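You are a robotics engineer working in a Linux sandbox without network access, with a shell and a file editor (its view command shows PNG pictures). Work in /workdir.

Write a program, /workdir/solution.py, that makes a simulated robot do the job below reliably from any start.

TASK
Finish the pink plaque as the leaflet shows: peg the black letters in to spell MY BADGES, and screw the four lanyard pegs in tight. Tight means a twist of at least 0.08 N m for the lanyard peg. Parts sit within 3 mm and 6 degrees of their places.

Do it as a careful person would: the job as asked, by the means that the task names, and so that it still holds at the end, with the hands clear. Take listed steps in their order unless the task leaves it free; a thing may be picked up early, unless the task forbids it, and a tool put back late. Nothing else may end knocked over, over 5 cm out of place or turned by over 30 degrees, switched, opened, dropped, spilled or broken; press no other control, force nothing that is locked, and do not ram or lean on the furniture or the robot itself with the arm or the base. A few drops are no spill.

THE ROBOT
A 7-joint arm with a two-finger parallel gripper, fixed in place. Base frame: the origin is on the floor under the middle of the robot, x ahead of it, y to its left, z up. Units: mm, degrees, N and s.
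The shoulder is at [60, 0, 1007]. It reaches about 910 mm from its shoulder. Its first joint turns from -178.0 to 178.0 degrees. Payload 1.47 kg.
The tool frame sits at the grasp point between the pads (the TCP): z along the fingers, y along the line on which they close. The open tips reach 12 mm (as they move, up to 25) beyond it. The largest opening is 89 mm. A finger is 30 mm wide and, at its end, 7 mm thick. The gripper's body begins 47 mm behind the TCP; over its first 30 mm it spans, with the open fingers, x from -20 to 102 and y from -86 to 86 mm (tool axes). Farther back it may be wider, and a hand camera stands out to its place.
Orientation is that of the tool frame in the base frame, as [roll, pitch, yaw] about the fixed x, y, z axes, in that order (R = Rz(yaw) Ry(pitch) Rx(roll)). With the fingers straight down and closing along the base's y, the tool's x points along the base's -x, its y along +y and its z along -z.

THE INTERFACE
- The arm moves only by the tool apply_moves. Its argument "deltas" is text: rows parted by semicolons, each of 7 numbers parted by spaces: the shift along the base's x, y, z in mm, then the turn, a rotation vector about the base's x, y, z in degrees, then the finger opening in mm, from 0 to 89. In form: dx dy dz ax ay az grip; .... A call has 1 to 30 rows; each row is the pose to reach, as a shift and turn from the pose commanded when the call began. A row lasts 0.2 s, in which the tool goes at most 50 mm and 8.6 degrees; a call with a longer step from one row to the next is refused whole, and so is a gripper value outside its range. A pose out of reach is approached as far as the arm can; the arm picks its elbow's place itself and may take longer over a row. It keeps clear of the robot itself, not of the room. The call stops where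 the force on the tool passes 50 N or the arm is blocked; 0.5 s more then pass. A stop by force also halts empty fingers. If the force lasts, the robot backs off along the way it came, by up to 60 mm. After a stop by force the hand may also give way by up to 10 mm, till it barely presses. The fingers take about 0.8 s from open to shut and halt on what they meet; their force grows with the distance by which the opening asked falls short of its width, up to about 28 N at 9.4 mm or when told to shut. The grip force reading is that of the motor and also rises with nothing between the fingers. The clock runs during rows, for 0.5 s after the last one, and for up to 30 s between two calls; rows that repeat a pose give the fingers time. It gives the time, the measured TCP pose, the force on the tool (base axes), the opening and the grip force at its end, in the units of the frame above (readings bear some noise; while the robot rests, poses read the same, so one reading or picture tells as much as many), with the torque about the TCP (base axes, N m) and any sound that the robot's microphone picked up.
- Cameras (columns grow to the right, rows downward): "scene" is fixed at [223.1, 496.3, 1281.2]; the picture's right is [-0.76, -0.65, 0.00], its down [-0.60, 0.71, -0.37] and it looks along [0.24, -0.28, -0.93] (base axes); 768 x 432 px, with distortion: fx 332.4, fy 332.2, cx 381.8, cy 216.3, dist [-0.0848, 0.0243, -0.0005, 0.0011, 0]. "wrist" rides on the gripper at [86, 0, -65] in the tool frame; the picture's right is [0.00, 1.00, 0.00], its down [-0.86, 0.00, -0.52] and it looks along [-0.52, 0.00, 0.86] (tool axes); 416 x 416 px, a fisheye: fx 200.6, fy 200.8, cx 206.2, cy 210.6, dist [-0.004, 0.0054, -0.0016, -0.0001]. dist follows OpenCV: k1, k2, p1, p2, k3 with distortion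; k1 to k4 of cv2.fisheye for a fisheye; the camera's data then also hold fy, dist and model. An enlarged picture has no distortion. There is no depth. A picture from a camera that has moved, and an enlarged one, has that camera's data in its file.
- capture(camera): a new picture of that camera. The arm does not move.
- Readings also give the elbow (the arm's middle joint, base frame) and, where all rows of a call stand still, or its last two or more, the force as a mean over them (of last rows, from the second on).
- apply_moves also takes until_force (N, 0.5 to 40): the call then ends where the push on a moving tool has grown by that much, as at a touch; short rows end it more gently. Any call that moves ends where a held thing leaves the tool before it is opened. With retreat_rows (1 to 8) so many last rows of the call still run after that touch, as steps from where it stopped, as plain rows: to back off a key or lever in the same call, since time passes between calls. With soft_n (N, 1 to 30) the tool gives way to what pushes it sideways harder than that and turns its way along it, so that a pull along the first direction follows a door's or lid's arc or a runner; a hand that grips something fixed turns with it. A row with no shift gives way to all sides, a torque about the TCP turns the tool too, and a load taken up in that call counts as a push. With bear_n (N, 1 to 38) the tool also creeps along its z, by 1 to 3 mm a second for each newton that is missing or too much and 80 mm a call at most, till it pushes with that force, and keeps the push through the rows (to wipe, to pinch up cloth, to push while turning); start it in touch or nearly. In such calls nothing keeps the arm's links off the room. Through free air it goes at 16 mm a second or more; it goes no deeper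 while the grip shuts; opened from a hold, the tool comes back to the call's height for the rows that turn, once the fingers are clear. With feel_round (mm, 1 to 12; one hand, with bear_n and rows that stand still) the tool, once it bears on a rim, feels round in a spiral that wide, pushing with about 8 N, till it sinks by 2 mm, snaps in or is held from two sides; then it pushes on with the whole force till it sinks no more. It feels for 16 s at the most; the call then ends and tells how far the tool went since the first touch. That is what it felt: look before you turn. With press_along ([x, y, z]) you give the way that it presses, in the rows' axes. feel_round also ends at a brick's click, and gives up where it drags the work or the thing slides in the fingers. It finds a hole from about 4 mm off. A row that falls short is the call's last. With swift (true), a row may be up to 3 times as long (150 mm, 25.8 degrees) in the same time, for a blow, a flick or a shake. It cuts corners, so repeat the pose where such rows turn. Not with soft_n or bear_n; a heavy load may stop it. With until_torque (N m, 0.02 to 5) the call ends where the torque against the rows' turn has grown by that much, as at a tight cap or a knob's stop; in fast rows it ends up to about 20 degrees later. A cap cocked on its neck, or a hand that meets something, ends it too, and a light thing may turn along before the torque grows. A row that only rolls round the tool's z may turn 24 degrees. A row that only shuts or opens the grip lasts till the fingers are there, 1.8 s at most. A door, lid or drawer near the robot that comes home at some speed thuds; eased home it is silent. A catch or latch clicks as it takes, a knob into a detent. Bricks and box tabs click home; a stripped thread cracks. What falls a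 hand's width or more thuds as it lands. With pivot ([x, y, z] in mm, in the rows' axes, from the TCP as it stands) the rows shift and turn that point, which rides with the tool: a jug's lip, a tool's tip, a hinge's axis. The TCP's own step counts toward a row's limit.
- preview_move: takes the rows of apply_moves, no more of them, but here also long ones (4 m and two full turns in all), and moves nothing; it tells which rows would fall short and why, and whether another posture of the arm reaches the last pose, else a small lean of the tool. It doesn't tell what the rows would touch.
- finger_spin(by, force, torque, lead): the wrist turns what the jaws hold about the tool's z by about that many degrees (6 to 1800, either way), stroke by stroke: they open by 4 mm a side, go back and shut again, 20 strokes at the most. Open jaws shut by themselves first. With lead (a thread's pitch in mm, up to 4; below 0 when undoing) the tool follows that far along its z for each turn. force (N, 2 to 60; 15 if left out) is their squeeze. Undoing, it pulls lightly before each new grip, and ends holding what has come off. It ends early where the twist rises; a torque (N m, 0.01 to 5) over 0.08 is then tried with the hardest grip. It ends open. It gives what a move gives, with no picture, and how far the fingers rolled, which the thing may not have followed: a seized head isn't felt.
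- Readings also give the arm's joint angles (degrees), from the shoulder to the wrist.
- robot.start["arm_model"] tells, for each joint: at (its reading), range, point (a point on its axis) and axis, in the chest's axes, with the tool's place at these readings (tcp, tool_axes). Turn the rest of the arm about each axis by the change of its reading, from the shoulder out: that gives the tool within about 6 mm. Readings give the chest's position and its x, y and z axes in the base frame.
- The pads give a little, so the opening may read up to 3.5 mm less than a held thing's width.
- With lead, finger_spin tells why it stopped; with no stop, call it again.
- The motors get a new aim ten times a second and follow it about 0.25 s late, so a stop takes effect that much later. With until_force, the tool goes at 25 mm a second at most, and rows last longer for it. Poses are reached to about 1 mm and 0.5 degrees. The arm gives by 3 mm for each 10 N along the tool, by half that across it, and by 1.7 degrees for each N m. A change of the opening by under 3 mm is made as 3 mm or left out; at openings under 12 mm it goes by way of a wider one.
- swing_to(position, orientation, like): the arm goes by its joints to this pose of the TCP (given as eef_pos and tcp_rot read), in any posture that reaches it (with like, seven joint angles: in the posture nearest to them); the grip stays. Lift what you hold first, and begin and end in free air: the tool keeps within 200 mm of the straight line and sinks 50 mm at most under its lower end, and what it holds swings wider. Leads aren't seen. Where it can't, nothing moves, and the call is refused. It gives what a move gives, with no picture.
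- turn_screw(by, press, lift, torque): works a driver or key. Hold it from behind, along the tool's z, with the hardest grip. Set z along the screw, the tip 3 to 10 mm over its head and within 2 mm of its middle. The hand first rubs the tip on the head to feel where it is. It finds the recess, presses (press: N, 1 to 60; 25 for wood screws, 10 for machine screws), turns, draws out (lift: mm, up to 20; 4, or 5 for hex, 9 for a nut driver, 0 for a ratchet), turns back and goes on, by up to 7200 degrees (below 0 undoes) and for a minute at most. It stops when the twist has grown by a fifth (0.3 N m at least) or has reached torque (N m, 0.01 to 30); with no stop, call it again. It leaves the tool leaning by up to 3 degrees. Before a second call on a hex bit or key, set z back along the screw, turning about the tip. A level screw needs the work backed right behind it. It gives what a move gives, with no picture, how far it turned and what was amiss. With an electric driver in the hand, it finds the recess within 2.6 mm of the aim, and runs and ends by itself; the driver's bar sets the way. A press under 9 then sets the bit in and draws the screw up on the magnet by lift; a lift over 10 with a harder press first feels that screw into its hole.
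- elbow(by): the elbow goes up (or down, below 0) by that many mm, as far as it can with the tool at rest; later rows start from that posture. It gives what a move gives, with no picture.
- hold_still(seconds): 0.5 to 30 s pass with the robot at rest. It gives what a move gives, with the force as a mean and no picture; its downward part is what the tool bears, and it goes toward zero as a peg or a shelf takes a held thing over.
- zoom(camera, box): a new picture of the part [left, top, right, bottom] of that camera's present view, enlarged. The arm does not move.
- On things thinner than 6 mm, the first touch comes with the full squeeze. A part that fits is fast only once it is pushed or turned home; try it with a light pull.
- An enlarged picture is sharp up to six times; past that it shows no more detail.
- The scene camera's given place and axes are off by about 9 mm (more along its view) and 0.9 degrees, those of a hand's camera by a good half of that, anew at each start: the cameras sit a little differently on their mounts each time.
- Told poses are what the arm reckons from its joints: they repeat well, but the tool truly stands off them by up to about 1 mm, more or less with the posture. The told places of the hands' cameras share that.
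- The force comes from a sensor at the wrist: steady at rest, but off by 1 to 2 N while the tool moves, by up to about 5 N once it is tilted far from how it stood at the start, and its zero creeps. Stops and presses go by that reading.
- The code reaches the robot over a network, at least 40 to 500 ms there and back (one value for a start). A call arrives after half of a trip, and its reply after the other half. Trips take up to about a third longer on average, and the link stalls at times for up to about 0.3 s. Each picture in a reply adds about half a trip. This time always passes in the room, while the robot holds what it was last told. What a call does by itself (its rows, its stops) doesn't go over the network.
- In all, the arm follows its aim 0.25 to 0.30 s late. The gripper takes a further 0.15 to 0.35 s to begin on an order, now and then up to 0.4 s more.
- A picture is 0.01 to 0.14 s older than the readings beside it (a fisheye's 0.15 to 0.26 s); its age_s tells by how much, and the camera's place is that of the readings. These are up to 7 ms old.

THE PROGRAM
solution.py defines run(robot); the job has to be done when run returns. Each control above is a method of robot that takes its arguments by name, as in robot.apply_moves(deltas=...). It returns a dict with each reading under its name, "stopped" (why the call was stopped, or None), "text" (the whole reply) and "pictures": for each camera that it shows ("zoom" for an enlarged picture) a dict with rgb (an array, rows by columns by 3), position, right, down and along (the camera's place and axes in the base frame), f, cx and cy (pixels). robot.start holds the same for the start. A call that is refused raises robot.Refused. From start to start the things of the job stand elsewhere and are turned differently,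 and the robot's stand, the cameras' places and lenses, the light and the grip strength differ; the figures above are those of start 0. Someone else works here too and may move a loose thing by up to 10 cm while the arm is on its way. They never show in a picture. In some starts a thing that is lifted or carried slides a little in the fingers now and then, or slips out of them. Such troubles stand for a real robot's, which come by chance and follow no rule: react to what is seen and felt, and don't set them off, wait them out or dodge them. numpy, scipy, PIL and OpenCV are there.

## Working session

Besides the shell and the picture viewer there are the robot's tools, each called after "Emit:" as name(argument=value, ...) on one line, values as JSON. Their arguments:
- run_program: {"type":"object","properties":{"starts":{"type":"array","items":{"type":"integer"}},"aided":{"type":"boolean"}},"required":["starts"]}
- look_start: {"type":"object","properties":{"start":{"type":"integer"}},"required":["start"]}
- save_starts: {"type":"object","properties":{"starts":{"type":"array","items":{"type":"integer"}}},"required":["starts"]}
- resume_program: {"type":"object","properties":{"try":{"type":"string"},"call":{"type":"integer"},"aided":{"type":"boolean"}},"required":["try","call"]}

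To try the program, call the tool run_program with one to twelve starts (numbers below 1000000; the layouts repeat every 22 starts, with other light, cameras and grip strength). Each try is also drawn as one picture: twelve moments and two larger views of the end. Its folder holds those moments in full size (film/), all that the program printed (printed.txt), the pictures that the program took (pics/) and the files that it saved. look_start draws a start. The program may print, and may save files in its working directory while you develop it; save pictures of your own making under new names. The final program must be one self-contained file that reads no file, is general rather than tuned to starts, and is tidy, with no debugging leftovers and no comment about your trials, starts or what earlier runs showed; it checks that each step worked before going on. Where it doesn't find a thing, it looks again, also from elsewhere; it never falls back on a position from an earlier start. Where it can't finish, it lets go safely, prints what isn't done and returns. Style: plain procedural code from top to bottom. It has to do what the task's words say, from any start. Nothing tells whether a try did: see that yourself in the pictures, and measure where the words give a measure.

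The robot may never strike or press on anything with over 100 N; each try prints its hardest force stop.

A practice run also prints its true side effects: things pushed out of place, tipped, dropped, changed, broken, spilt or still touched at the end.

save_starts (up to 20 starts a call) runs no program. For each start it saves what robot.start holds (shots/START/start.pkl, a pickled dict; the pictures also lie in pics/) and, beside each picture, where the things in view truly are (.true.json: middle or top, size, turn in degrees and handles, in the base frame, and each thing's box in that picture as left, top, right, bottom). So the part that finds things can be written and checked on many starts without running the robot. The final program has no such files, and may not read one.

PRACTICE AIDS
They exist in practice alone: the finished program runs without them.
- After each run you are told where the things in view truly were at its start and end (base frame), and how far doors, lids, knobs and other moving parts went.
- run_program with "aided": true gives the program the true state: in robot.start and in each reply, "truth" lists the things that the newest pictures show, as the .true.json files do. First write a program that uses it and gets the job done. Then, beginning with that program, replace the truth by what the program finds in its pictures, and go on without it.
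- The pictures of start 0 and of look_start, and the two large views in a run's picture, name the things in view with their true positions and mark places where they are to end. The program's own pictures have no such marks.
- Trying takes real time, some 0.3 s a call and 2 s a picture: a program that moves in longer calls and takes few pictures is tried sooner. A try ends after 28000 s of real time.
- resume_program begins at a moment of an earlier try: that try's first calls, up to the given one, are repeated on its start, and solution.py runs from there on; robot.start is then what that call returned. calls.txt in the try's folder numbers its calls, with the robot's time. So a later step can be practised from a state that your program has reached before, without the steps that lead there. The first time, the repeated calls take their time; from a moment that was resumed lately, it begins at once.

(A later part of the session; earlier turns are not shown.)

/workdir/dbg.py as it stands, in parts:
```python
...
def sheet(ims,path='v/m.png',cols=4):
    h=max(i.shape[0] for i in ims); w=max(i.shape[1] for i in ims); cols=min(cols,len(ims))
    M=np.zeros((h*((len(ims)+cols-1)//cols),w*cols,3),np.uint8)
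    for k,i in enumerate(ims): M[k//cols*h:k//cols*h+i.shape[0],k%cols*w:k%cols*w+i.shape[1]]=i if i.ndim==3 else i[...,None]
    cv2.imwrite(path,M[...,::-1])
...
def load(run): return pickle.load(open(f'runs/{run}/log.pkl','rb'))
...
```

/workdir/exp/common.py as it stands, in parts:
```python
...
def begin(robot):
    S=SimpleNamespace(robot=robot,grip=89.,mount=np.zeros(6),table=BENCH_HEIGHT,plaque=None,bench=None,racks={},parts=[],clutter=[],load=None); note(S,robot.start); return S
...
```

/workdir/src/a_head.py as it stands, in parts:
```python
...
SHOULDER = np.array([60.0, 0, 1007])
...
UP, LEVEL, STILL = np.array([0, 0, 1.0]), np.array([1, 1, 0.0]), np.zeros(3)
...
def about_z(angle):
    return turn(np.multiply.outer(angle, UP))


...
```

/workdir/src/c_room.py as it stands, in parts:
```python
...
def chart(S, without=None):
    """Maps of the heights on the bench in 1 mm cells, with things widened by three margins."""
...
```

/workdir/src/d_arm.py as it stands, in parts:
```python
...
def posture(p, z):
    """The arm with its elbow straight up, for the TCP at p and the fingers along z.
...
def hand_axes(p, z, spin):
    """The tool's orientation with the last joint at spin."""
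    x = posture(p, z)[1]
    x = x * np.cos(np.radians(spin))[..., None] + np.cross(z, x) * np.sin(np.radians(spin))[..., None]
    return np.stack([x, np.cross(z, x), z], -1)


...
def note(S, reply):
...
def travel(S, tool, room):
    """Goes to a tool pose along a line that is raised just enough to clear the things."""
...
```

```bash
cd /workdir && cat build.sh core.py dbg.py m.py exp/common.py exp/e4.py tr.py
```

```text
#!/bin/bash
# usage: build.sh runfile
cd /workdir; cat src/[a-y]_*.py "$@" > solution.py; python3 -m py_compile solution.py && wc -l solution.py
import glob,os
_d=os.path.dirname(os.path.abspath(__file__))
exec(compile(''.join(open(f).read() for f in sorted(glob.glob(_d+'/src/[a-y]_*.py'))),'core_cat','exec'))
from core import *
import pickle,json,glob,time
def overlay(view,items,reach=0.7,scale=1,gamma=0.7):
    im=np.ascontiguousarray((255*(view.rgb/255)**gamma).astype(np.uint8)); im=cv2.resize(im,None,fx=scale,fy=scale,interpolation=cv2.INTER_CUBIC)
    for shape,pose in items:
        X,out=outline(shape,to_local(pose,view.pose[1]))
        if len(X)==0: continue
        W=to_world(pose,X); seen=in_sight(view,W)&in_sight(view,to_world(pose,X+reach*out))
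        off,found=edge_offsets(view,W,out@pose[0].T,reach); tol=0.15+0.5*norm(pose[1]-view.pose[1])/view.f
        for u,s,f,o in zip(project(view,W),seen,found,off):
            col=(0,0,255) if not s else (255,0,0) if not f else (0,255,0) if abs(o)<tol else (255,255,0)
            cv2.circle(im,tuple(int(round((a+.5)*scale-.5)) for a in np.clip(u,-99,9999)),1 if scale>1 else 0,col,-1)
    return im
def sheet(ims,path='v/m.png',cols=4):
    h=max(i.shape[0] for i in ims); w=max(i.shape[1] for i in ims); cols=min(cols,len(ims))
    M=np.zeros((h*((len(ims)+cols-1)//cols),w*cols,3),np.uint8)
    for k,i in enumerate(ims): M[k//cols*h:k//cols*h+i.shape[0],k%cols*w:k%cols*w+i.shape[1]]=i if i.ndim==3 else i[...,None]
    cv2.imwrite(path,M[...,::-1])
def vw(e,mount=None):
    v=make_view(dict(rgb=e['rgb'],right=[1,0,0],down=[0,1,0],along=[0,0,1],f=e['f'],cx=e['centre'][0],cy=e['centre'][1],position=[0,0,0])); v.tool=e['tool']; v.opening=e['opening']; v.target=e['target']
    return mount_camera(SimpleNamespace(mount=e['mount'] if mount is None else mount),v)
def load(run): return pickle.load(open(f'runs/{run}/log.pkl','rb'))
def true_start(k): return json.load(open(f'shots/{k%22}/pics/000_scene.true.json'))['things']
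def dots(im,px,col,r=4):
    for u in px: cv2.circle(im,tuple(int(round(a)) for a in np.clip(u,-99,9999)),r,col,1)
    return im
import sys,glob
from PIL import Image, ImageDraw
def mont(files,out,cols=3,size=None,rot=0):
    ims=[]
    for f in files:
        im=Image.open(f).convert('RGB')
        if rot: im=im.rotate(rot)
        if size: im=im.resize((size,int(size*im.size[1]/im.size[0])),Image.LANCZOS)
        ImageDraw.Draw(im).text((3,3),f.split('/')[-1][:-4],fill=(255,0,0)); ims.append(im)
    w=max(i.size[0] for i in ims);h=max(i.size[1] for i in ims)
    M=Image.new('RGB',(w*min(cols,len(ims)),h*((len(ims)+cols-1)//cols)))
    for k,i in enumerate(ims): M.paste(i,(k%cols*w,k//cols*h))
    M.save(out)
if __name__=='__main__':
    import argparse
    a=argparse.ArgumentParser(); a.add_argument('files',nargs='+'); a.add_argument('-o',default='v/m.png'); a.add_argument('-c',type=int,default=3); a.add_argument('-s',type=int); a.add_argument('-r',type=int,default=0)
    a=a.parse_args(); mont(a.files,a.o,a.c,a.s,a.r)
import pickle, time, faulthandler, sys
faulthandler.dump_traceback_later(1500, exit=True, file=open('watchdog.txt','w'))
LOG=[]; TRUTH={}; T0=time.time()
_look=look
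def look(S,target,radius):
    v=_look(S,target,radius); LOG.append(dict(rgb=v.rgb.astype(np.uint8),f=v.f,centre=v.centre,tool=v.tool,opening=v.opening,target=target,tag=getattr(S,'tag',''),mount=S.mount.copy(),plaque=S.plaque)); return v
def begin(robot):
    S=SimpleNamespace(robot=robot,grip=89.,mount=np.zeros(6),table=BENCH_HEIGHT,plaque=None,bench=None,racks={},parts=[],clutter=[],load=None); note(S,robot.start); return S
class Spy:
    def __init__(s,r): s.r=r; s.start=r.start; s.Refused=r.Refused; s.t={}
    def __getattr__(s,n):
        def f(**k):
            t=time.time(); x=getattr(s.r,n)(**k); a=s.t.setdefault(n,[0,0]); a[0]+=1; a[1]+=round(time.time()-t,1)
            if LOG and 'truth' in x and n=='zoom': TRUTH[len(LOG)]=x['truth']
            return x
        return f
def say(S,tag):
    r=S.reply; print(tag,np.round(S.p,1).tolist(),'F',r['ft_force'],'T',r['ft_torque'],'w',r['width'],r['grip_force'],r['stopped'])
def run(robot):
  robot=Spy(robot)
  try:
    S=begin(robot); S.tag='find'; find_plaque(S); print(len(LOG),np.round(S.plaque[1]),end=' '); S.tag='cal'; measure_camera(S); print(np.round(S.mount,2),np.round(S.plaque[1],2),round(heading(S.plaque[0][:,0]),1))
    S.tag='survey'; room=chart(S)
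    for u,v,ve in [(u,-175,-215) for u in range(-495,496,165)]+[(u,10,-40) for u in (470,310,0,-310,-470)]:
        t=on_bench(S,u,v); aim(S,room,t,on_bench(S,u,ve,240)); look(S,t,165)
    print(round(time.time()-T0),[round(e['f']) for e in LOG])
  except Setback as e: print('SETBACK',e)
  finally: pickle.dump((LOG,TRUTH),open('log.pkl','wb'))
import json,numpy as np
for i in range(22):
    T={}
    L=[]
    for c in ('scene','wrist'):
        for t in json.load(open(f'shots/{i}/pics/000_{c}.true.json'))['things']:
            k=(t['name'],tuple(t['centre']))
            if k not in T: T[k]=t
    print('==',i)
    print(' | '.join(f"{t['name'].replace('thick letter ','').replace('lanyard ','')[:12]} {int(t['centre'][0])},{int(t['centre'][1])},{int(t['centre'][2])} y{int(t['yaw'])} t{t['tilt']}" for t in T.values() if 'gift' not in t['name']))
```

View /workdir/start0/pics/000_scene.png

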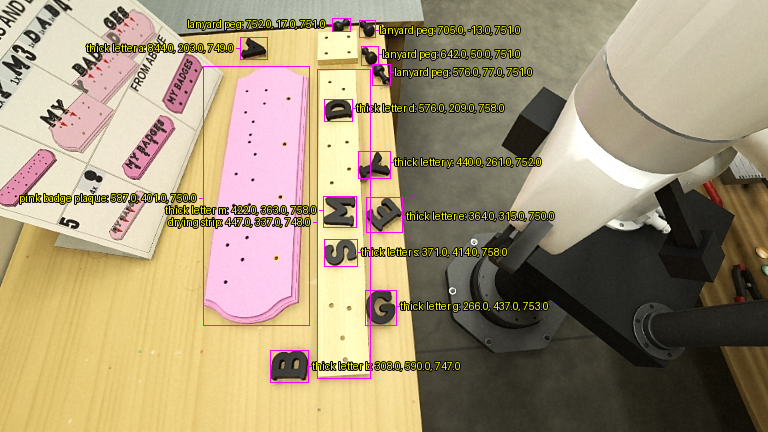

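```bash
cd /workdir && python3 tr.py | cut -c1-520; ls runs | tail -25; cat runs/011_start13/printed.txt; tail -5 runs/011_start13/calls.txt | cut -c1-400
```

```text
== 0
pink badge p 587,401,750 y-46 t0 | m 422,363,758 y-51 t0 | y 440,261,752 y162 t17 | b 308,590,747 y-47 t15 | a 844,203,749 y117 t13 | d 576,209,758 y-38 t0 | g 266,437,753 y-135 t12 | e 364,315,750 y-9 t0 | s 371,414,758 y-31 t0 | peg 642,50,751 y-96 t82 | peg 576,77,751 y-117 t82 | peg 705,-13,751 y-111 t82 | peg 752,17,751 y-132 t81 | drying strip 447,337,748 y-45 t0
== 1
pink badge p 591,352,750 y-46 t0 | m 395,328,758 y-52 t0 | y 497,223,758 y-56 t0 | b 340,258,747 y-73 t15 | a 537,39,749 y-159 t13 | d 546,172,758 y-39 t0 | g 177,500,751 y-131 t21 | e 437,169,750 y130 t0 | s 274,361,750 y-119 t0 | peg 685,65,751 y-40 t82 | peg 636,-43,751 y-54 t82 | peg 780,-6,751 y-179 t82 | peg 826,77,751 y-67 t82 | drying strip 420,302,748 y-46 t0 | little name  252,641,749 y39 t0
== 2
pink badge p 538,353,750 y138 t0 | m 351,292,758 y-51 t0 | y 455,189,758 y-55 t0 | b 240,575,747 y68 t15 | a 558,86,758 y-58 t0 | d 505,138,758 y-38 t0 | g 137,496,750 y-154 t0 | e 355,191,750 y-58 t18 | s 238,302,750 y13 t0 | peg 410,119,751 y-157 t82 | peg 699,51,751 y-107 t82 | peg 805,149,751 y-45 t82 | peg 521,28,751 y-84 t82 | drying strip 377,267,748 y-45 t0 | drying block 639,5,748 y-45 t0
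== 3
pink badge p 617,358,750 y-44 t0 | m 353,261,750 y-65 t0 | y 457,154,749 y-5 t14 | b 335,405,758 y-56 t0 | a 650,99,758 y-57 t0 | d 815,102,748 y-144 t13 | g 154,524,750 y-111 t0 | e 491,252,758 y-33 t0 | s 412,606,750 y-84 t0 | peg 624,5,751 y-95 t82 | peg 558,53,751 y43 t82 | peg 722,-15,772 y-45 t0 | peg 757,21,772 y-45 t0 | drying strip 466,277,748 y-44 t0 | plaque leafl 747,520,873 y-46 t0
== 4
pink badge p 506,277,750 y-42 t0 | m 351,221,758 y-51 t0 | y 455,118,758 y-55 t0 | b 247,326,758 y-57 t0 | a 791,67,749 y64 t13 | d 505,68,758 y-38 t0 | g 114,455,750 y-63 t0 | e 349,126,750 y40 t0 | s 253,232,749 y-89 t28 | peg 703,-82,751 y78 t82 | peg 397,65,751 y63 t82 | peg 456,-9,751 y-134 t82 | peg 524,-57,751 y76 t82 | drying strip 377,196,748 y-45 t0 | little name  181,571,749 y39 t0
== 5
pink badge p 549,420,750 y-45 t0 | m 387,328,758 y-51 t0 | y 490,224,758 y-55 t0 | b 222,408,753 y116 t27 | a 593,121,758 y-58 t0 | d 550,48,748 y-78 t13 | g 282,628,750 y79 t0 | e 437,277,758 y-34 t0 | s 313,284,750 y-150 t0 | peg 639,41,772 y-45 t0 | peg 726,134,751 y77 t82 | peg 801,144,751 y4 t82 | peg 594,1,751 y58 t82 | drying block 674,41,748 y-45 t0 | drying strip 412,302,748 y-45 t0
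== 6
pink badge p 517,344,750 y-49 t0 | m 351,292,758 y-51 t0 | y 455,189,758 y-55 t0 | b 208,547,747 y-151 t15 | a 558,86,758 y-58 t0 | d 505,138,758 y-38 t0 | g 108,523,750 y13 t0 | e 273,268,750 y72 t0 | s 216,356,751 y37 t29 | peg 807,163,751 y-18 t82 | peg 390,132,751 y-101 t82 | peg 708,91,751 y78 t82 | peg 530,19,751 y64 t82 | drying block 639,5,748 y-45 t0 | drying strip 377,267,748 y-45 t0
== 7
pink badge p 557,329,750 y-46 t0 | m 387,257,758 y-51 t0 | y 467,71,749 y-65 t14 | b 381,165,747 y36 t15 | a 593,50,758 y-58 t0 | d 540,103,758 y-38 t0 | g 169,482,750 y83 t0 | e 352,359,753 y-151 t28 | s 257,275,750 y118 t0 | peg 504,23,751 y-175 t82 | peg 577,-50,751 y180 t82 | peg 765,77,751 y-117 t82 | peg 539,-10,751 y-175 t82 | drying block 674,-30,748 y-45 t0 | drying strip 412,231,748 y-45 t0
== 8
pink badge p 591,301,750 y-48 t0 | m 387,257,758 y-51 t0 | y 490,153,758 y-55 t0 | b 129,485,747 y33 t15 | a 394,134,749 y-142 t13 | d 459,84,748 y-59 t13 | g 152,397,750 y-107 t0 | e 346,189,750 y-60 t0 | s 255,506,750 y127 t0 | peg 661,31,751 y-24 t82 | peg 516,24,751 y-37 t82 | peg 786,28,751 y-20 t82 | peg 695,-53,772 y-49 t0 | drying strip 412,231,748 y-45 t0 | plaque leafl 744,469,873 y-51 t0 | little name  217,606,749 y39 t0
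== 9
pink badge p 505,274,750 y-46 t0 | m 351,221,758 y-51 t0 | y 455,118,758 y-55 t0 | b 127,442,747 y-86 t15 | a 558,15,758 y-58 t0 | d 505,68,758 y-38 t0 | g 315,571,750 y101 t0 | e 393,75,750 y23 t0 | s 306,170,750 y52 t0 | peg 786,78,751 y-97 t82 | peg 633,-132,751 y-51 t82 | peg 542,-98,751 y-168 t82 | peg 467,-11,751 y-68 t82 | drying strip 377,196,748 y-45 t0 | drying block 648,-56,748 y-43 t0
== 10
pink badge p 565,351,750 y-45 t0 | m 351,292,758 y-51 t0 | y 422,154,755 y65 t16 | b 130,526,747 y-81 t15 | a 538,40,755 y36 t18 | d 462,76,748 y-139 t13 | g 113,438,750 y-38 t0 | e 336,195,750 y148 t0 | s 270,575,750 y-170 t0 | peg 735,76,751 y158 t82 | peg 587,-75,751 y-107 t82 | peg 555,-19,751 y-168 t82 | peg 709,32,751 y159 t82 | drying strip 377,267,748 y-45 t0 | little name  181,641,749 y39 t0
== 11
pink badge p 522,518,750 y-44 t0 | m 387,398,758 y-51 t0 | y 490,295,758 y-55 t0 | b 205,647,747 y129 t15 | a 593,192,758 y-58 t0 | d 540,244,758 y-38 t0 | g 395,277,750 y27 t0 | e 314,363,750 y27 t0 | s 266,604,750 y45 t0 | peg 481,185,751 y-127 t82 | peg 438,228,751 y-152 t82 | peg 757,141,751 y-112 t82 | peg 611,133,751 y21 t82 | drying strip 412,373,748 y-45 t0
== 12
pink badge p 535,359,750 y-46 t0 | m 316,328,758 y-51 t0 | y 411,283,758 y-159 t1 | b 96,546,747 y53 t15 | a 372,147,748 y-129 t14 | d 470,174,758 y-38 t0 | g 132,423,750 y-119 t0 | e 324,235,754 y-56 t10 | s 180,352,750 y115 t0 | peg 725,76,751 y-65 t82 | peg 566,-48,751 y-71 t82 | peg 424,108,751 y-152 t82 | peg 652,7,751 y-96 t82 | drying block 603,41,748 y-45 t0
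== 13
pink badge p 410,465,750 y-41 t0 | m 316,328,758 y-51 t0 | y 455,57,748 y-140 t17 | b 212,432,758 y-57 t0 | a 522,121,758 y-58 t0 | d 702,260,748 y31 t13 | g 84,580,750 y-106 t0 | e 366,277,758 y-34 t0 | s 236,322,750 y-135 t0 | peg 626,127,751 y136 t82 | peg 590,169,751 y137 t82 | peg 642,-35,750 y-51 t78 | peg 689,95,751 y58 t82 | drying strip 341,302,748 y-45 t0 | drying block 603,41,748 y-45 t0
== 14
pink badge p 449,526,750 y-44 t0 | m 245,469,758 y-51 t0 | y 349,238,749 y-93 t14 | b 288,318,747 y-141 t15 | a 452,262,758 y-58 t0 | d 187,423,748 y2 t13 | g 17,683,750 y95 t0 | e 296,418,758 y-34 t0 | s 216,811,750 y-34 t0 | peg 684,281,751 y-158 t82 | peg 567,236,751 y27 t82 | peg 526,78,751 y-55 t81 | peg 634,259,751 y78 t82 | drying strip 271,443,748 y-45 t0 | drying block 532,182,748 y-45 t0
== 15
pink badge p 555,459,750 y-50 t0 | m 294,390,750 y116 t0 | y 467,192,748 y-160 t19 | b 374,318,747 y40 t15 | a 593,192,758 y-58 t0 | d 769,161,748 y-103 t13 | g 269,689,750 y72 t0 | e 437,347,758 y-34 t0 | s 136,578,750 y110 t0 | peg 568,76,751 y-129 t82 | peg 732,78,751 y78 t82 | peg 419,243,751 y-122 t82 | peg 650,46,751 y176 t82 | drying strip 412,373,748 y-45 t0 | drying block 674,111,748 y-45 t0
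== 16
pink badge p 529,418,750 y-43 t0 | m 351,363,758 y-51 t0 | y 365,236,749 y144 t14 | b 95,577,747 y87 t15 | a 558,156,758 y-58 t0 | d 447,189,753 y-47 t24 | g 314,647,750 y-67 t0 | e 402,312,758 y-34 t0 | s 300,414,758 y-31 t0 | peg 724,66,751 y-40 t82 | peg 517,95,751 y72 t82 | peg 738,160,751 y-77 t82 | peg 638,14,751 y26 t82 | drying strip 377,337,748 y-45 t0
== 17
pink badge p 572,353,750 y-42 t0 | m 288,320,750 y-152 t0 | y 546,59,749 y-49 t14 | b 318,397,758 y-57 t0 | a 589,13,749 y-126 t13 | d 576,138,758 y-38 t0 | g 173,533,750 y129 t0 | e 445,171,750 y-133 t0 | s 336,591,750 y173 t0 | peg 674,5,772 y-45 t0 | peg 659,-40,751 y-46 t82 | peg 728,-70,751 y-71 t82 | peg 797,125,751 y-113 t82 | drying block 709,5,748 y-45 t0 | drying strip 447,267,748 y-45 t0
== 18
pink badge p 403,388,750 y-47 t0 | m 201,261,750 y35 t0 | y 354,225,758 y-54 t0 | b 173,603,747 y-140 t15 | a 428,53,749 y57 t13 | d 357,115,748 y-41 t13 | g 105,397,752 y115 t24 | e 262,199,750 y-147 t0 | s 198,378,758 y-30 t0 | peg 568,-37,751 y71 t84 | peg 492,-49,751 y-65 t82 | peg 691,101,751 y-48 t82 | peg 722,196,751 y-58 t82 | little name  76,677,749 y39 t0
== 19
pink badge p 397,449,750 y-46 t0 | m 198,350,750 y147 t0 | y 301,235,749 y127 t14 | b 118,528,758 y-56 t0 | a 432,220,758 y-57 t0 | d 378,273,758 y-37 t0 | g 22,601,753 y-124 t26 | e 251,295,750 y-120 t0 | s 87,457,750 y129 t0 | peg 734,280,751 y56 t82 | peg 438,79,751 y-167 t82 | peg 553,18,750 y-48 t79 | peg 377,167,751 y-116 t82 | drying strip 249,400,748 y-44 t0
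== 20
pink badge p 584,326,750 y-45 t0 | m 387,257,758 y-51 t0 | y 444,89,749 y-44 t14 | b 316,529,747 y-153 t15 | a 807,96,749 y133 t13 | d 472,43,748 y46 t13 | g 123,452,750 y101 t0 | e 367,164,750 y27 t0 | s 300,233,750 y-111 t0 | peg 569,-51,751 y-82 t82 | peg 683,3,772 y-45 t0 | peg 683,-68,772 y-45 t0 | peg 743,-63,751 y-68 t82 | drying strip 412,231,748 y-45 t0 | plaque leafl 713,505,873 y-50 t0 | little name  217,606,749 y39 t0
== 21
pink badge p 506,465,750 y-44 t0 | m 445,173,750 y-117 t0 | y 461,308,758 y-56 t0 | b 115,520,747 y-109 t15 | a 728,239,749 y-153 t13 | d 511,256,758 y-39 t0 | g 164,459,750 y65 t0 | e 522,106,750 y69 t0 | s 272,371,750 y-98 t0 | peg 731,112,751 y63 t82 | peg 628,148,751 y103 t82 | peg 707,49,751 y-27 t82 | peg 549,18,749 y-109 t73 | drying strip 384,386,748 y-46 t0 | plaque leafl 677,609,873 y-50 t0 | drying block 639,76,748 y-45 t0
008_start3
009_start0
010_start0
010_start1
010_start10
010_start2
010_start3
010_start4
010_start5
010_start6
010_start7
010_start8
010_start9
011_start1
011_start12
011_start13
011_start16
011_start18
011_start19
011_start21
011_start3
011_start5
011_start6
011_start8
011_start9
2 [407. 462. 759.] [-8.91  3.26  7.8   0.27  0.06 -0.09] [410.05 465.09 758.94] -41.0
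SETBACK the arm found no way
32 34.9 s zoom
33 37.7 s swing_to
34 39.0 s swing_to
35 40.9 s swing_to
36 42.0 s swing_to
```

```bash
cd /workdir && ls runs/011_start13 runs/011_start13/film; python3 m.py runs/011_start13/film/* -c 4 -s 400; python3 - <<'E'
from dbg import *
for k in range(22):
    d=pickle.load(open(f'shots/{k}/start.pkl','rb'))
    print(k,np.round(d['pictures']['scene']['position']),d['joint angles'],d['chest position'])
print(d['arm_model'])
E
```

```text
runs/011_start13:
calls.txt
film
film.png
log.pkl
pics
printed.txt
solution.py
watchdog.txt

runs/011_start13/film:
00_0s.png
01_7s.png
02_7s.png
03_13s.png
04_19s.png
05_24s.png
06_24s.png
07_30s.png
08_35s.png
09_41s.png
10_41s.png
11_42s.png
0 [ 223.  496. 1281.] [65.6, -27.8, 0.3, 138.6, 0.2, 69.2, -114.2] [0.1, 0.1, 1007.1]
1 [ 394. -643. 1444.] [61.3, -15.2, 3.7, 130.5, 1.1, 64.5, -115.6] [0.1, 0.0, 1006.9]
2 [  56.  496. 1443.] [80.4, -51.4, -48.5, 127.5, -35.9, 91.8, -136.0] [-0.1, 0.0, 1006.8]
3 [ 218. -639. 1452.] [34.7, 1.1, 2.5, 102.9, 0.0, 76.1, -142.8] [0.1, 0.1, 1007.1]
4 [ 398.  646. 1441.] [60.7, -18.8, 2.7, 125.8, 0.9, 73.0, -116.9] [-0.1, -0.1, 1007.0]
5 [ 226.  497. 1288.] [77.6, -51.4, -55.4, 128.3, -40.3, 87.8, -142.7] [0.0, 0.0, 1006.9]
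6 [ 221.  494. 1282.] [85.5, -42.4, -61.5, 120.9, -36.6, 84.2, -144.0] [-0.0, -0.0, 1007.1]
7 [ 227.  644. 1284.] [-99.7, -43.8, 61.3, 118.0, 37.6, 87.4, 131.2] [0.1, 0.0, 1006.9]
8 [ 402. -636. 1450.] [40.7, 1.8, 1.8, 103.7, 0.0, 74.5, -137.4] [-0.0, 0.0, 1007.0]
9 [  56.  495. 1283.] [92.5, -41.9, -64.6, 124.5, -38.0, 79.4, -136.6] [-0.1, -0.0, 1007.0]
10 [ 229. -492. 1289.] [69.3, -8.6, 1.0, 115.8, 0.1, 72.8, -109.8] [-0.1, -0.0, 1007.1]
11 [  54. -639. 1448.] [56.7, -16.7, 1.3, 123.9, 0.3, 72.8, -122.1] [-0.1, 0.1, 1007.0]
12 [ 217. -488. 1289.] [95.1, -32.8, -76.7, 106.5, -32.1, 83.1, -154.9] [-0.1, 0.1, 1006.9]
13 [  52.  644. 1282.] [71.5, -42.7, -36.9, 125.6, -24.0, 90.7, -137.8] [0.0, -0.0, 1006.9]
14 [ 216. -491. 1445.] [56.0, -15.2, -0.3, 129.8, -0.1, 65.5, -124.3] [-0.1, -0.1, 1006.8]
15 [ 395. -492. 1285.] [41.1, -10.0, 0.8, 124.4, 0.2, 65.6, -138.2] [-0.1, 0.1, 1006.7]
16 [  54.  644. 1283.] [69.5, -28.4, 2.7, 132.1, 1.3, 76.2, -108.5] [-0.1, 0.0, 1006.9]
17 [  59.  650. 1450.] [87.6, -38.3, -65.9, 116.5, -34.8, 82.9, -147.9] [0.1, 0.1, 1007.0]
18 [ 217.  644. 1282.] [86.1, 8.9, 0.8, 96.5, -0.1, 74.7, -93.1] [0.0, 0.1, 1006.9]
19 [ 401.  498. 1440.] [61.8, -9.9, 0.5, 109.1, 0.1, 80.7, -117.8] [-0.0, 0.1, 1006.9]
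20 [ 224. -640. 1286.] [37.4, 2.0, 2.9, 108.0, -0.1, 70.0, -139.8] [-0.0, 0.0, 1007.1]
21 [ 219. -489. 1287.] [39.1, 1.7, 2.0, 105.1, -0.1, 73.2, -138.9] [0.0, 0.1, 1007.0]
{'at': [39.11, 1.65, 1.97, 105.11, -0.05, 73.24, -138.89], 'range': [[-175.0, 175.0], [-116.0, 118.0], [-175.0, 175.0], [-3.0, 181.0], [-175.0, 175.0], [-95.0, 178.0], [-175.0, 175.0]], 'point': [[60.0, 0.0, 0.0], [60.0, 0.0, 0.0], [66.6, 5.3, 292.9], [106.1, 39.8, 291.4], [370.2, 270.0, 266.8], [370.2, 270.0, 266.8], [427.5, 319.9, 169.8]], 'axis': [[0.0, 0.0, 1.0], [-0.6307, 0.776, 0.0], [0.0224, 0.0182, 0.9996], [-0.657, 0.7539, 0.001], [0.7217, 0.6293, -0.2884], [-0.6572, 0.7537, 0.0001], [-0.0001, 0.0, -1.0]], 'slides': [False, False, False, False, False, False, False], 'tcp': [427.5, 319.9, 20.0], 'tool_axes': [[-1.0, 0.0004, 0.0001], [0.0004, 1.0, 0.0], [-0.0001, 0.0, -1.0]]}
```

View /workdir/v/m.png

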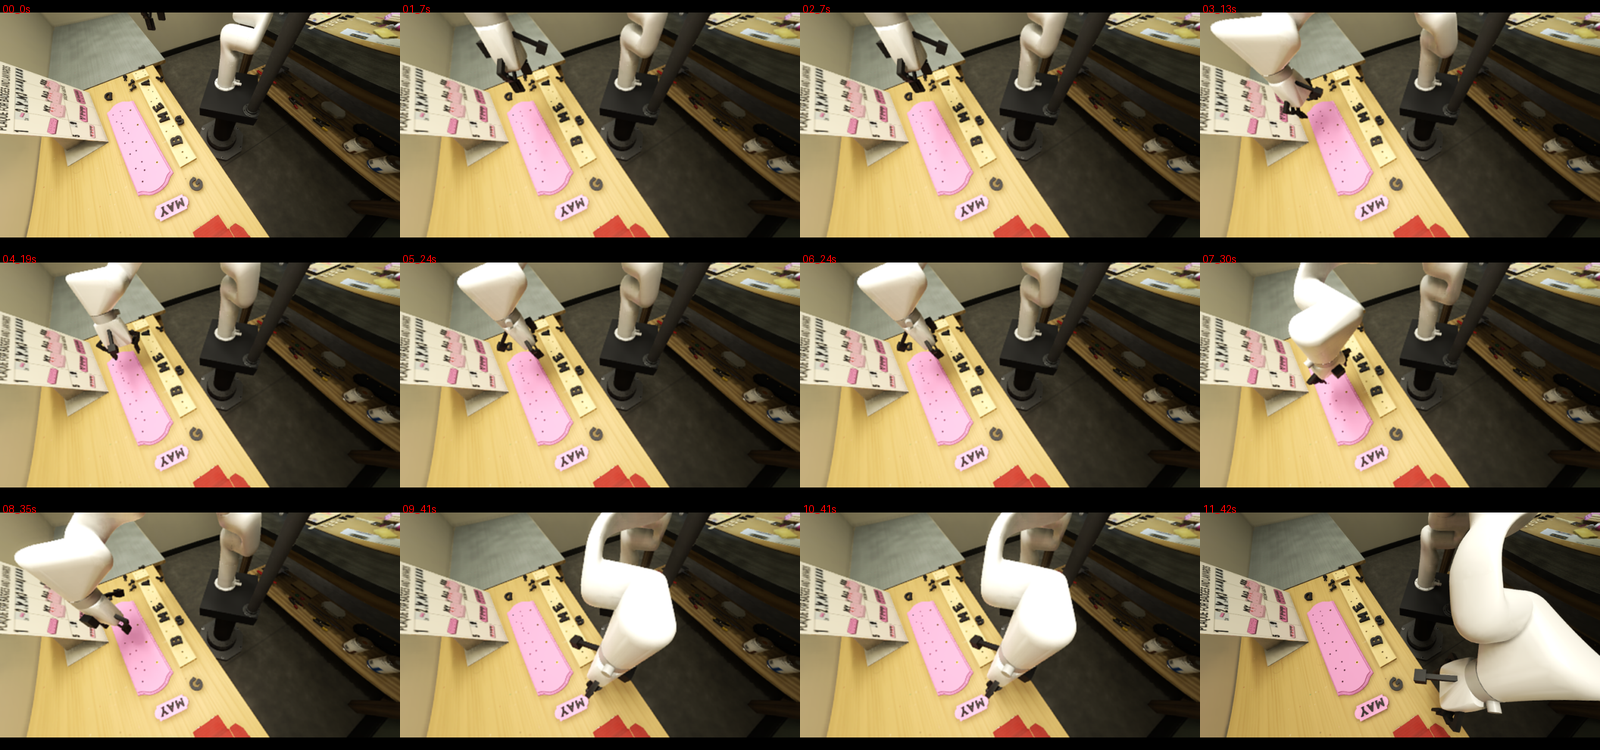

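```bash
cd /workdir && cat > exp/e5.py <<'E'
def run(robot):
    S=begin(robot); room=chart(S)
    def place(b,r,z): return SHOULDER*LEVEL+r*about_z(b)[:,0]+z*UP
    print('cam',np.round(robot.start['pictures']['scene']['position']))
    for r,z in ((450,920),(600,920),(600,830)):
        try:
            p=place(60,r,920); travel(S,(hand_axes(p,-UP,-90.),p),room)
            rows=[]
            for b in range(65,141,5):
                rows.append((place(b,r,z)-S.p,(b-60)*UP))
            text=";".join(" ".join(f"{v:.3f}" for v in (*a,*b,89)) for a,b in rows)
            x=robot.preview_move(deltas=text); print(r,z,x['text'][:700])
        except Setback as e: print('SB',e)
    for r,z in ((450,920),(600,920)):
      p=place(60,r,920); travel(S,(hand_axes(p,-UP,-90.),p),room)
      for b in range(80,126,5):
        p=place(b,r,z); q,_,strain=posture(p,-UP)
        ang=Rotation.from_matrix(hand_axes(p,-UP,-90.)).as_euler("xyz", degrees=True)
        try:
            note(S,robot.swing_to(position=p.tolist(),orientation=ang.tolist(),like=[*q.tolist(),-90.])); print(r,b,np.round(S.reply['joint angles']).astype(int).tolist(),S.reply['stopped'])
        except robot.Refused as e: print(r,b,'REF',str(e)[:200]); break
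E
./build.sh exp/common.py exp/e5.py
```

```text
835 solution.py
```

Emit:
run_program(starts=[13,1])

```text
start 13: the program ran to its end; ended at 44 s after 36 calls; force stops 0; side effects: none; picture: runs/012_start13/film.png
truly, at the start (base frame, mm): pink badge plaque middle [410.0, 465.0, 750.0], turned -41.0 degrees; thick letter m middle [316.0, 328.0, 758.0], turned -51.0 degrees; thick letter y middle [455.0, 57.0, 748.0], turned -140.0 degrees; thick letter b middle [212.0, 432.0, 758.0], turned -57.0 degrees; thick letter a middle [522.0, 121.0, 758.0], turned -58.0 degrees; thick letter d middle [702.0, 260.0, 748.0], turned 31.0 degrees; thick letter g middle [84.0, 580.0, 750.0], turned -106.0 degrees; thick letter e middle [366.0, 277.0, 758.0], turned -34.0 degrees; thick letter s middle [236.0, 322.0, 750.0], turned -135.0 degrees; lanyard peg middle [626.0, 127.0, 751.0], turned 136.0 degrees; lanyard peg middle [590.0, 169.0, 751.0], turned 137.0 degrees; lanyard peg middle [642.0, -35.0, 750.0], turned -51.0 degrees; lanyard peg middle [689.0, 95.0, 751.0], turned 58.0 degrees; drying strip middle [341.0, 302.0, 748.0], turned -45.0 degrees; drying block middle [603.0, 41.0, 748.0], turned -45.0 degrees
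truly, at the end (base frame, mm): pink badge plaque middle [410.0, 465.0, 750.0], turned -41.0 degrees; thick letter m middle [316.0, 328.0, 758.0], turned -51.0 degrees; thick letter y middle [455.0, 57.0, 748.0], turned -140.0 degrees; thick letter b middle [212.0, 432.0, 758.0], turned -57.0 degrees; thick letter a middle [522.0, 121.0, 758.0], turned -58.0 degrees; thick letter d middle [702.0, 260.0, 748.0], turned 31.0 degrees; thick letter g middle [84.0, 580.0, 750.0], turned -106.0 degrees; thick letter e middle [366.0, 277.0, 758.0], turned -34.0 degrees; thick letter s middle [236.0, 322.0, 750.0], turned -135.0 degrees; lanyard peg middle [626.0, 127.0, 751.0], turned 136.0 degrees; lanyard peg middle [590.0, 169.0, 751.0], turned 137.0 degrees; lanyard peg middle [642.0, -35.0, 750.0], turned -51.0 degrees; lanyard peg middle [689.0, 95.0, 751.0], turned 58.0 degrees; red gift box right front ear middle [-92.0, 694.0, 741.0], turned to -0.0 degrees (shut 90.0, open 0.0); red gift box right inner wall middle [4.0, 709.0, 741.0], turned to 0.0 degrees (shut 90.0, open 0.0); red gift box right wall top middle [-15.0, 728.0, 741.0], turned to 0.0 degrees (shut 90.0, open 0.0)
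truly, parts that move: red gift box right inner wall turns from 90 (shut) to 0 (open) degrees: 0 at the start, 0 to 0 on the way, 0 at the end; red gift box right front ear turns from 90 (shut) to 0 (open) degrees: -0 at the start, -0 to -0 on the way, -0 at the end; red gift box right wall top turns from 90 (shut) to 0 (open) degrees: 0 at the start, 0 to 0 on the way, 0 at the end
cam [  52.  644. 1282.]
450 920 would fall short: row 12, 13, 14, 15, 16 (row 12: the arm would meet the robot's body; short by 39.0 mm and 5.0 degrees; another posture of the arm reaches the last pose)
600 920 every row is in reach
600 830 every row is in reach
450 80 [64, -1, 15, 126, 0, 55, -90] None
450 85 [67, -1, 18, 126, 0, 55, -90] None
450 90 [69, -1, 21, 126, 0, 55, -90] None
450 95 [71, -1, 24, 126, 1, 55, -90] None
450 100 [73, -1, 27, 126, 1, 55, -91] None
450 105 [76, -1, 29, 126, 0, 55, -90] None
450 110 [78, -1, 32, 126, 0, 55, -90] None
450 115 REF it found no way there; nothing moved
600 80 [79, 28, 1, 87, 0, 65, -90] None
600 85 [82, 28, 4, 87, -2, 65, -89] None
600 90 [87, 28, 3, 88, -2, 65, -89] None
600 95 [96, 27, -1, 88, 0, 65, -90] None
600 100 [99, 28, 2, 88, -1, 65, -90] None
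600 105 [101, 28, 4, 88, -2, 65, -89] None
600 110 [108, 28, 3, 88, -2, 65, -89] None
600 115 REF it found no way there; nothing moved

start 1: the program ran to its end; ended at 42 s after 34 calls; force stops 0; side effects: none; picture: runs/012_start1/film.png
truly, at the start (base frame, mm): pink badge plaque middle [591.0, 352.0, 750.0], turned -46.0 degrees; thick letter m middle [395.0, 328.0, 758.0], turned -52.0 degrees; thick letter y middle [497.0, 223.0, 758.0], turned -56.0 degrees; thick letter b middle [340.0, 258.0, 747.0], turned -73.0 degrees; thick letter a middle [537.0, 39.0, 749.0], turned -159.0 degrees; thick letter d middle [546.0, 172.0, 758.0], turned -39.0 degrees; thick letter g middle [177.0, 500.0, 751.0], turned -131.0 degrees; thick letter e middle [437.0, 169.0, 750.0], turned 130.0 degrees; thick letter s middle [274.0, 361.0, 750.0], turned -119.0 degrees; lanyard peg middle [685.0, 65.0, 751.0], turned -40.0 degrees; lanyard peg middle [636.0, -43.0, 751.0], turned -54.0 degrees; lanyard peg middle [780.0, -6.0, 751.0], turned -179.0 degrees; lanyard peg middle [826.0, 77.0, 751.0], turned -67.0 degrees; drying strip middle [420.0, 302.0, 748.0], turned -46.0 degrees; little name plaque middle [252.0, 641.0, 749.0], turned 39.0 degrees; red gift box right inner wall middle [111.0, 674.0, 741.0], turned to 0.0 degrees (shut 90.0, open 0.0)
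truly, at the end (base frame, mm): pink badge plaque middle [591.0, 352.0, 750.0], turned -46.0 degrees; thick letter m middle [395.0, 328.0, 758.0], turned -52.0 degrees; thick letter y middle [497.0, 223.0, 758.0], turned -56.0 degrees; thick letter b middle [340.0, 258.0, 747.0], turned -73.0 degrees; thick letter a middle [537.0, 39.0, 749.0], turned -159.0 degrees; thick letter d middle [546.0, 172.0, 758.0], turned -39.0 degrees; thick letter g middle [177.0, 500.0, 751.0], turned -131.0 degrees; thick letter e middle [437.0, 169.0, 750.0], turned 130.0 degrees; thick letter s middle [274.0, 361.0, 750.0], turned -119.0 degrees; lanyard peg middle [685.0, 65.0, 751.0], turned -40.0 degrees; lanyard peg middle [636.0, -43.0, 751.0], turned -54.0 degrees; lanyard peg middle [780.0, -6.0, 751.0], turned -179.0 degrees; lanyard peg middle [826.0, 77.0, 751.0], turned -67.0 degrees; red gift box right front ear middle [14.0, 659.0, 741.0], turned to -0.0 degrees (shut 90.0, open 0.0); red gift box front wall middle [-68.0, 739.0, 741.0], turned to 0.0 degrees (shut 90.0, open 0.0); red gift box left front ear middle [-148.0, 820.0, 741.0], turned to -0.0 degrees (shut 90.0, open 0.0)
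truly, parts that move: red gift box right inner wall turns from 90 (shut) to 0 (open) degrees: 0 at the start, 0 to 0 on the way, 0 at the end; red gift box right front ear turns from 90 (shut) to 0 (open) degrees: -0 at the start, -0 to -0 on the way, -0 at the end; red gift box right wall top turns from 90 (shut) to 0 (open) degrees: 0 at the start, 0 to 0 on the way, 0 at the end; red gift box front wall turns from 90 (shut) to 0 (open) degrees: 0 at the start, 0 to 0 on the way, 0 at the end; red gift box right outer wall turns from 90 (shut) to 0 (open) degrees: 0 at the start, 0 to 0 on the way, 0 at the end; red gift box left front ear turns from 90 (shut) to 0 (open) degrees: -0 at the start, -0 to -0 on the way, -0 at the end
cam [ 394. -643. 1444.]
450 920 would fall short: row 11, 12, 13, 14, 15, 16 (row 11: the arm would meet the robot's body; short by 14.0 mm and 2.0 degrees; another posture of the arm reaches the last pose)
600 920 every row is in reach
600 830 every row is in reach
450 80 [65, -1, 15, 126, 0, 55, -90] None
450 85 [68, 0, 17, 126, 0, 55, -90] None
450 90 [70, -1, 20, 126, 0, 55, -90] None
450 95 [72, -1, 23, 126, 0, 55, -90] None
450 100 [74, -1, 26, 126, 0, 55, -90] None
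450 105 [76, -1, 28, 126, 0, 55, -90] None
450 110 [79, 0, 31, 126, 0, 55, -90] None
450 115 REF it found no way there; nothing moved
600 80 [80, 28, 0, 88, 0, 65, -90] None
600 85 [82, 27, 3, 88, -2, 65, -89] None
600 90 [88, 28, 3, 88, -1, 65, -89] None
600 95 [94, 27, 1, 88, 0, 65, -90] None
600 100 [97, 27, 4, 88, -2, 64, -89] None
600 105 [102, 27, 3, 88, -2, 64, -89] None
600 110 [107, 27, 4, 88, -2, 64, -89] None
600 115 REF it found no way there; nothing moved
```

```bash
cd /workdir && cat exp/e3.py; python3 - <<'E'
from dbg import *
L,T=load('011_start6')
sv=[e for e in L if e['tag']=='survey']
sheet([e['rgb'] for e in sv],cols=4)
print([e['rgb'].shape for e in sv][:2])
E
```

```text
def run(robot):
  try:
    S=begin(robot); calib(S)
    for name,theta,ox,side in (('D',90,7,1),('S',90,0,1)):
        S.tag=name
        th=truth(robot.start,'letter '+name.lower())[0]; sh=SHAPES[name]; R=about_z(th['yaw']); pose=(R,np.array(th['centre'])-[0,0,2]-R@[*sh.middle[:2],0]); c=to_world(pose,sh.middle)
        # grasp in the letter's frame
        d=about_z(theta)[:,0]; lat=np.cross(d,UP); m=abs(sh.rim@lat[:2]-ox*(1 if theta else -1))<15; lo,hi=(sh.rim@d[:2])[m].min(),(sh.rim@d[:2])[m].max(); w=hi-lo
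        G=(np.column_stack([-lat,d,-UP]),(lo+hi)/2*d+ox*(1 if theta else -1)*lat+(2.5+fingertip(w))*UP)
        if name=='M': G=(G[0]@about_z(180),G[1])
        T=compose(pose,G); psi,tilt=psi_and_tilt(T[0],bearing(T[1]))
        set_grip(S,89); eye_to(S,c+[0,0,200],psi-bearing(c)); V=[look(S,c,45)]
        go(S,T[1]+[0,0,50],psi,tilt); V.append(look(S,c,45)); pose,q=fit_shape(sh,pose,V); print(name,'w',round(w,1),'fit',q,np.round(pose[1],2),np.round(turn_of(pose[0]),2))
        T=compose(pose,G); set_grip(S,w+12); glide(S,T[1]+[0,0,15],T[0]); glide(S,T[1],T[0],until_force=6); say(S,'down')
        set_grip(S,0); say(S,'grip'); v=look(S,c,45); p1,q=fit_shape(sh,pose,[v]); print(' after grip',q,np.round(p1[1]-pose[1],2))
        glide(S,S.p+[0,0,12],step=4); say(S,'lift'); glide(S,S.p+[0,0,45])
        H=invert(G); v=look(S,to_world((S.R,S.p),to_world(H,sh.middle)),42); p1,q=fit_shape(sh,compose(v.tool,H),[v]); H1=compose(invert(v.tool),p1); print(' held',q,np.round(H1[1]-H[1],2),np.round(turn_of(H1[0]@H[0].T),2)); H=H1
        seat=compose(S.plaque,(np.eye(3),SEATS[name])); T=compose(seat,invert(H)); psi,tilt=psi_and_tilt(T[0],bearing(T[1]))
        go(S,T[1]+[0,0,55],psi,tilt)
        v=look(S,to_world((S.R,S.p),to_world(H,sh.middle)),42); p1,q=fit_shape(sh,compose(v.tool,H),[v]); H1=compose(invert(v.tool),p1); print(' held',q,np.round(H1[1]-H[1],2),np.round(turn_of(H1[0]@H[0].T),2)); H=H1
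        v=look(S,seat[1],75); pl=plaque_from(S,v); seat=compose(pl,(np.eye(3),SEATS[name])); T=compose(seat,invert(H))
        glide(S,T[1]+[0,0,12],T[0]); print(' err',np.round(S.p-T[1],2),np.round(turn_of(S.R@T[0].T),2)); glide(S,T[1]+[0,0,10],T[0]);  print(' err',np.round(S.p-T[1],2),np.round(turn_of(S.R@T[0].T),2)); say(S,'hover')
        v=look(S,seat[1],45); p1,q=fit_shape(sh,compose(v.tool,H),[v]); print(' rel',np.round(to_local(seat,p1[1]),2))
        Z=np.zeros(3)
        for push in ((3,10,20,36) if name=='D' else (36,)):
            glide(S,T[1]-[0,0,3],step=2,until_force=2.5); say(S,f' in dz {S.p[2]-T[1][2]:.1f}')
            if push>3:
                c0=S.reply['clock']
                send(S,15*[(Z,Z)],bear_n=push,**({'soft_n':2} if name=='D' else {})); say(S,f' bear {push} dz {S.p[2]-T[1][2]:.1f} {S.reply["clock"]-c0:.1f}s')
                rest(S); say(S,' rest')
            for k in range(12):
                send(S,3*[(np.array([0,0,max(1.5,S.force[2]*.4)]),Z)]); print('   up',round(S.p[2]-T[1][2],1),S.force,S.reply['stopped'])
                if S.force[2]<-3.5 or S.p[2]-T[1][2]>2.5: break
        glide(S,T[1]-[0,0,3],step=2,until_force=2.5); say(S,f' in dz {S.p[2]-T[1][2]:.1f}')
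        v=look(S,seat[1],45); p1,q=fit_shape(sh,compose(v.tool,H),[v]); print(' rel',q,np.round(to_local(seat,p1[1]),2))
        set_grip(S,w+10); say(S,'open'); glide(S,S.p+[0,0,60]); set_grip(S,89); v=look(S,seat[1],60); pl=plaque_from(S,v); seat=compose(pl,(np.eye(3),SEATS[name])); p1,q=fit_shape(sh,seat,[v]); print(' rel',q,np.round(to_local(seat,p1[1]),2),np.round(turn_of(seat[0].T@p1[0]),2))
  finally: pickle.dump(LOG,open('log.pkl','wb'))
[(416, 416, 3), (416, 416, 3)]
```

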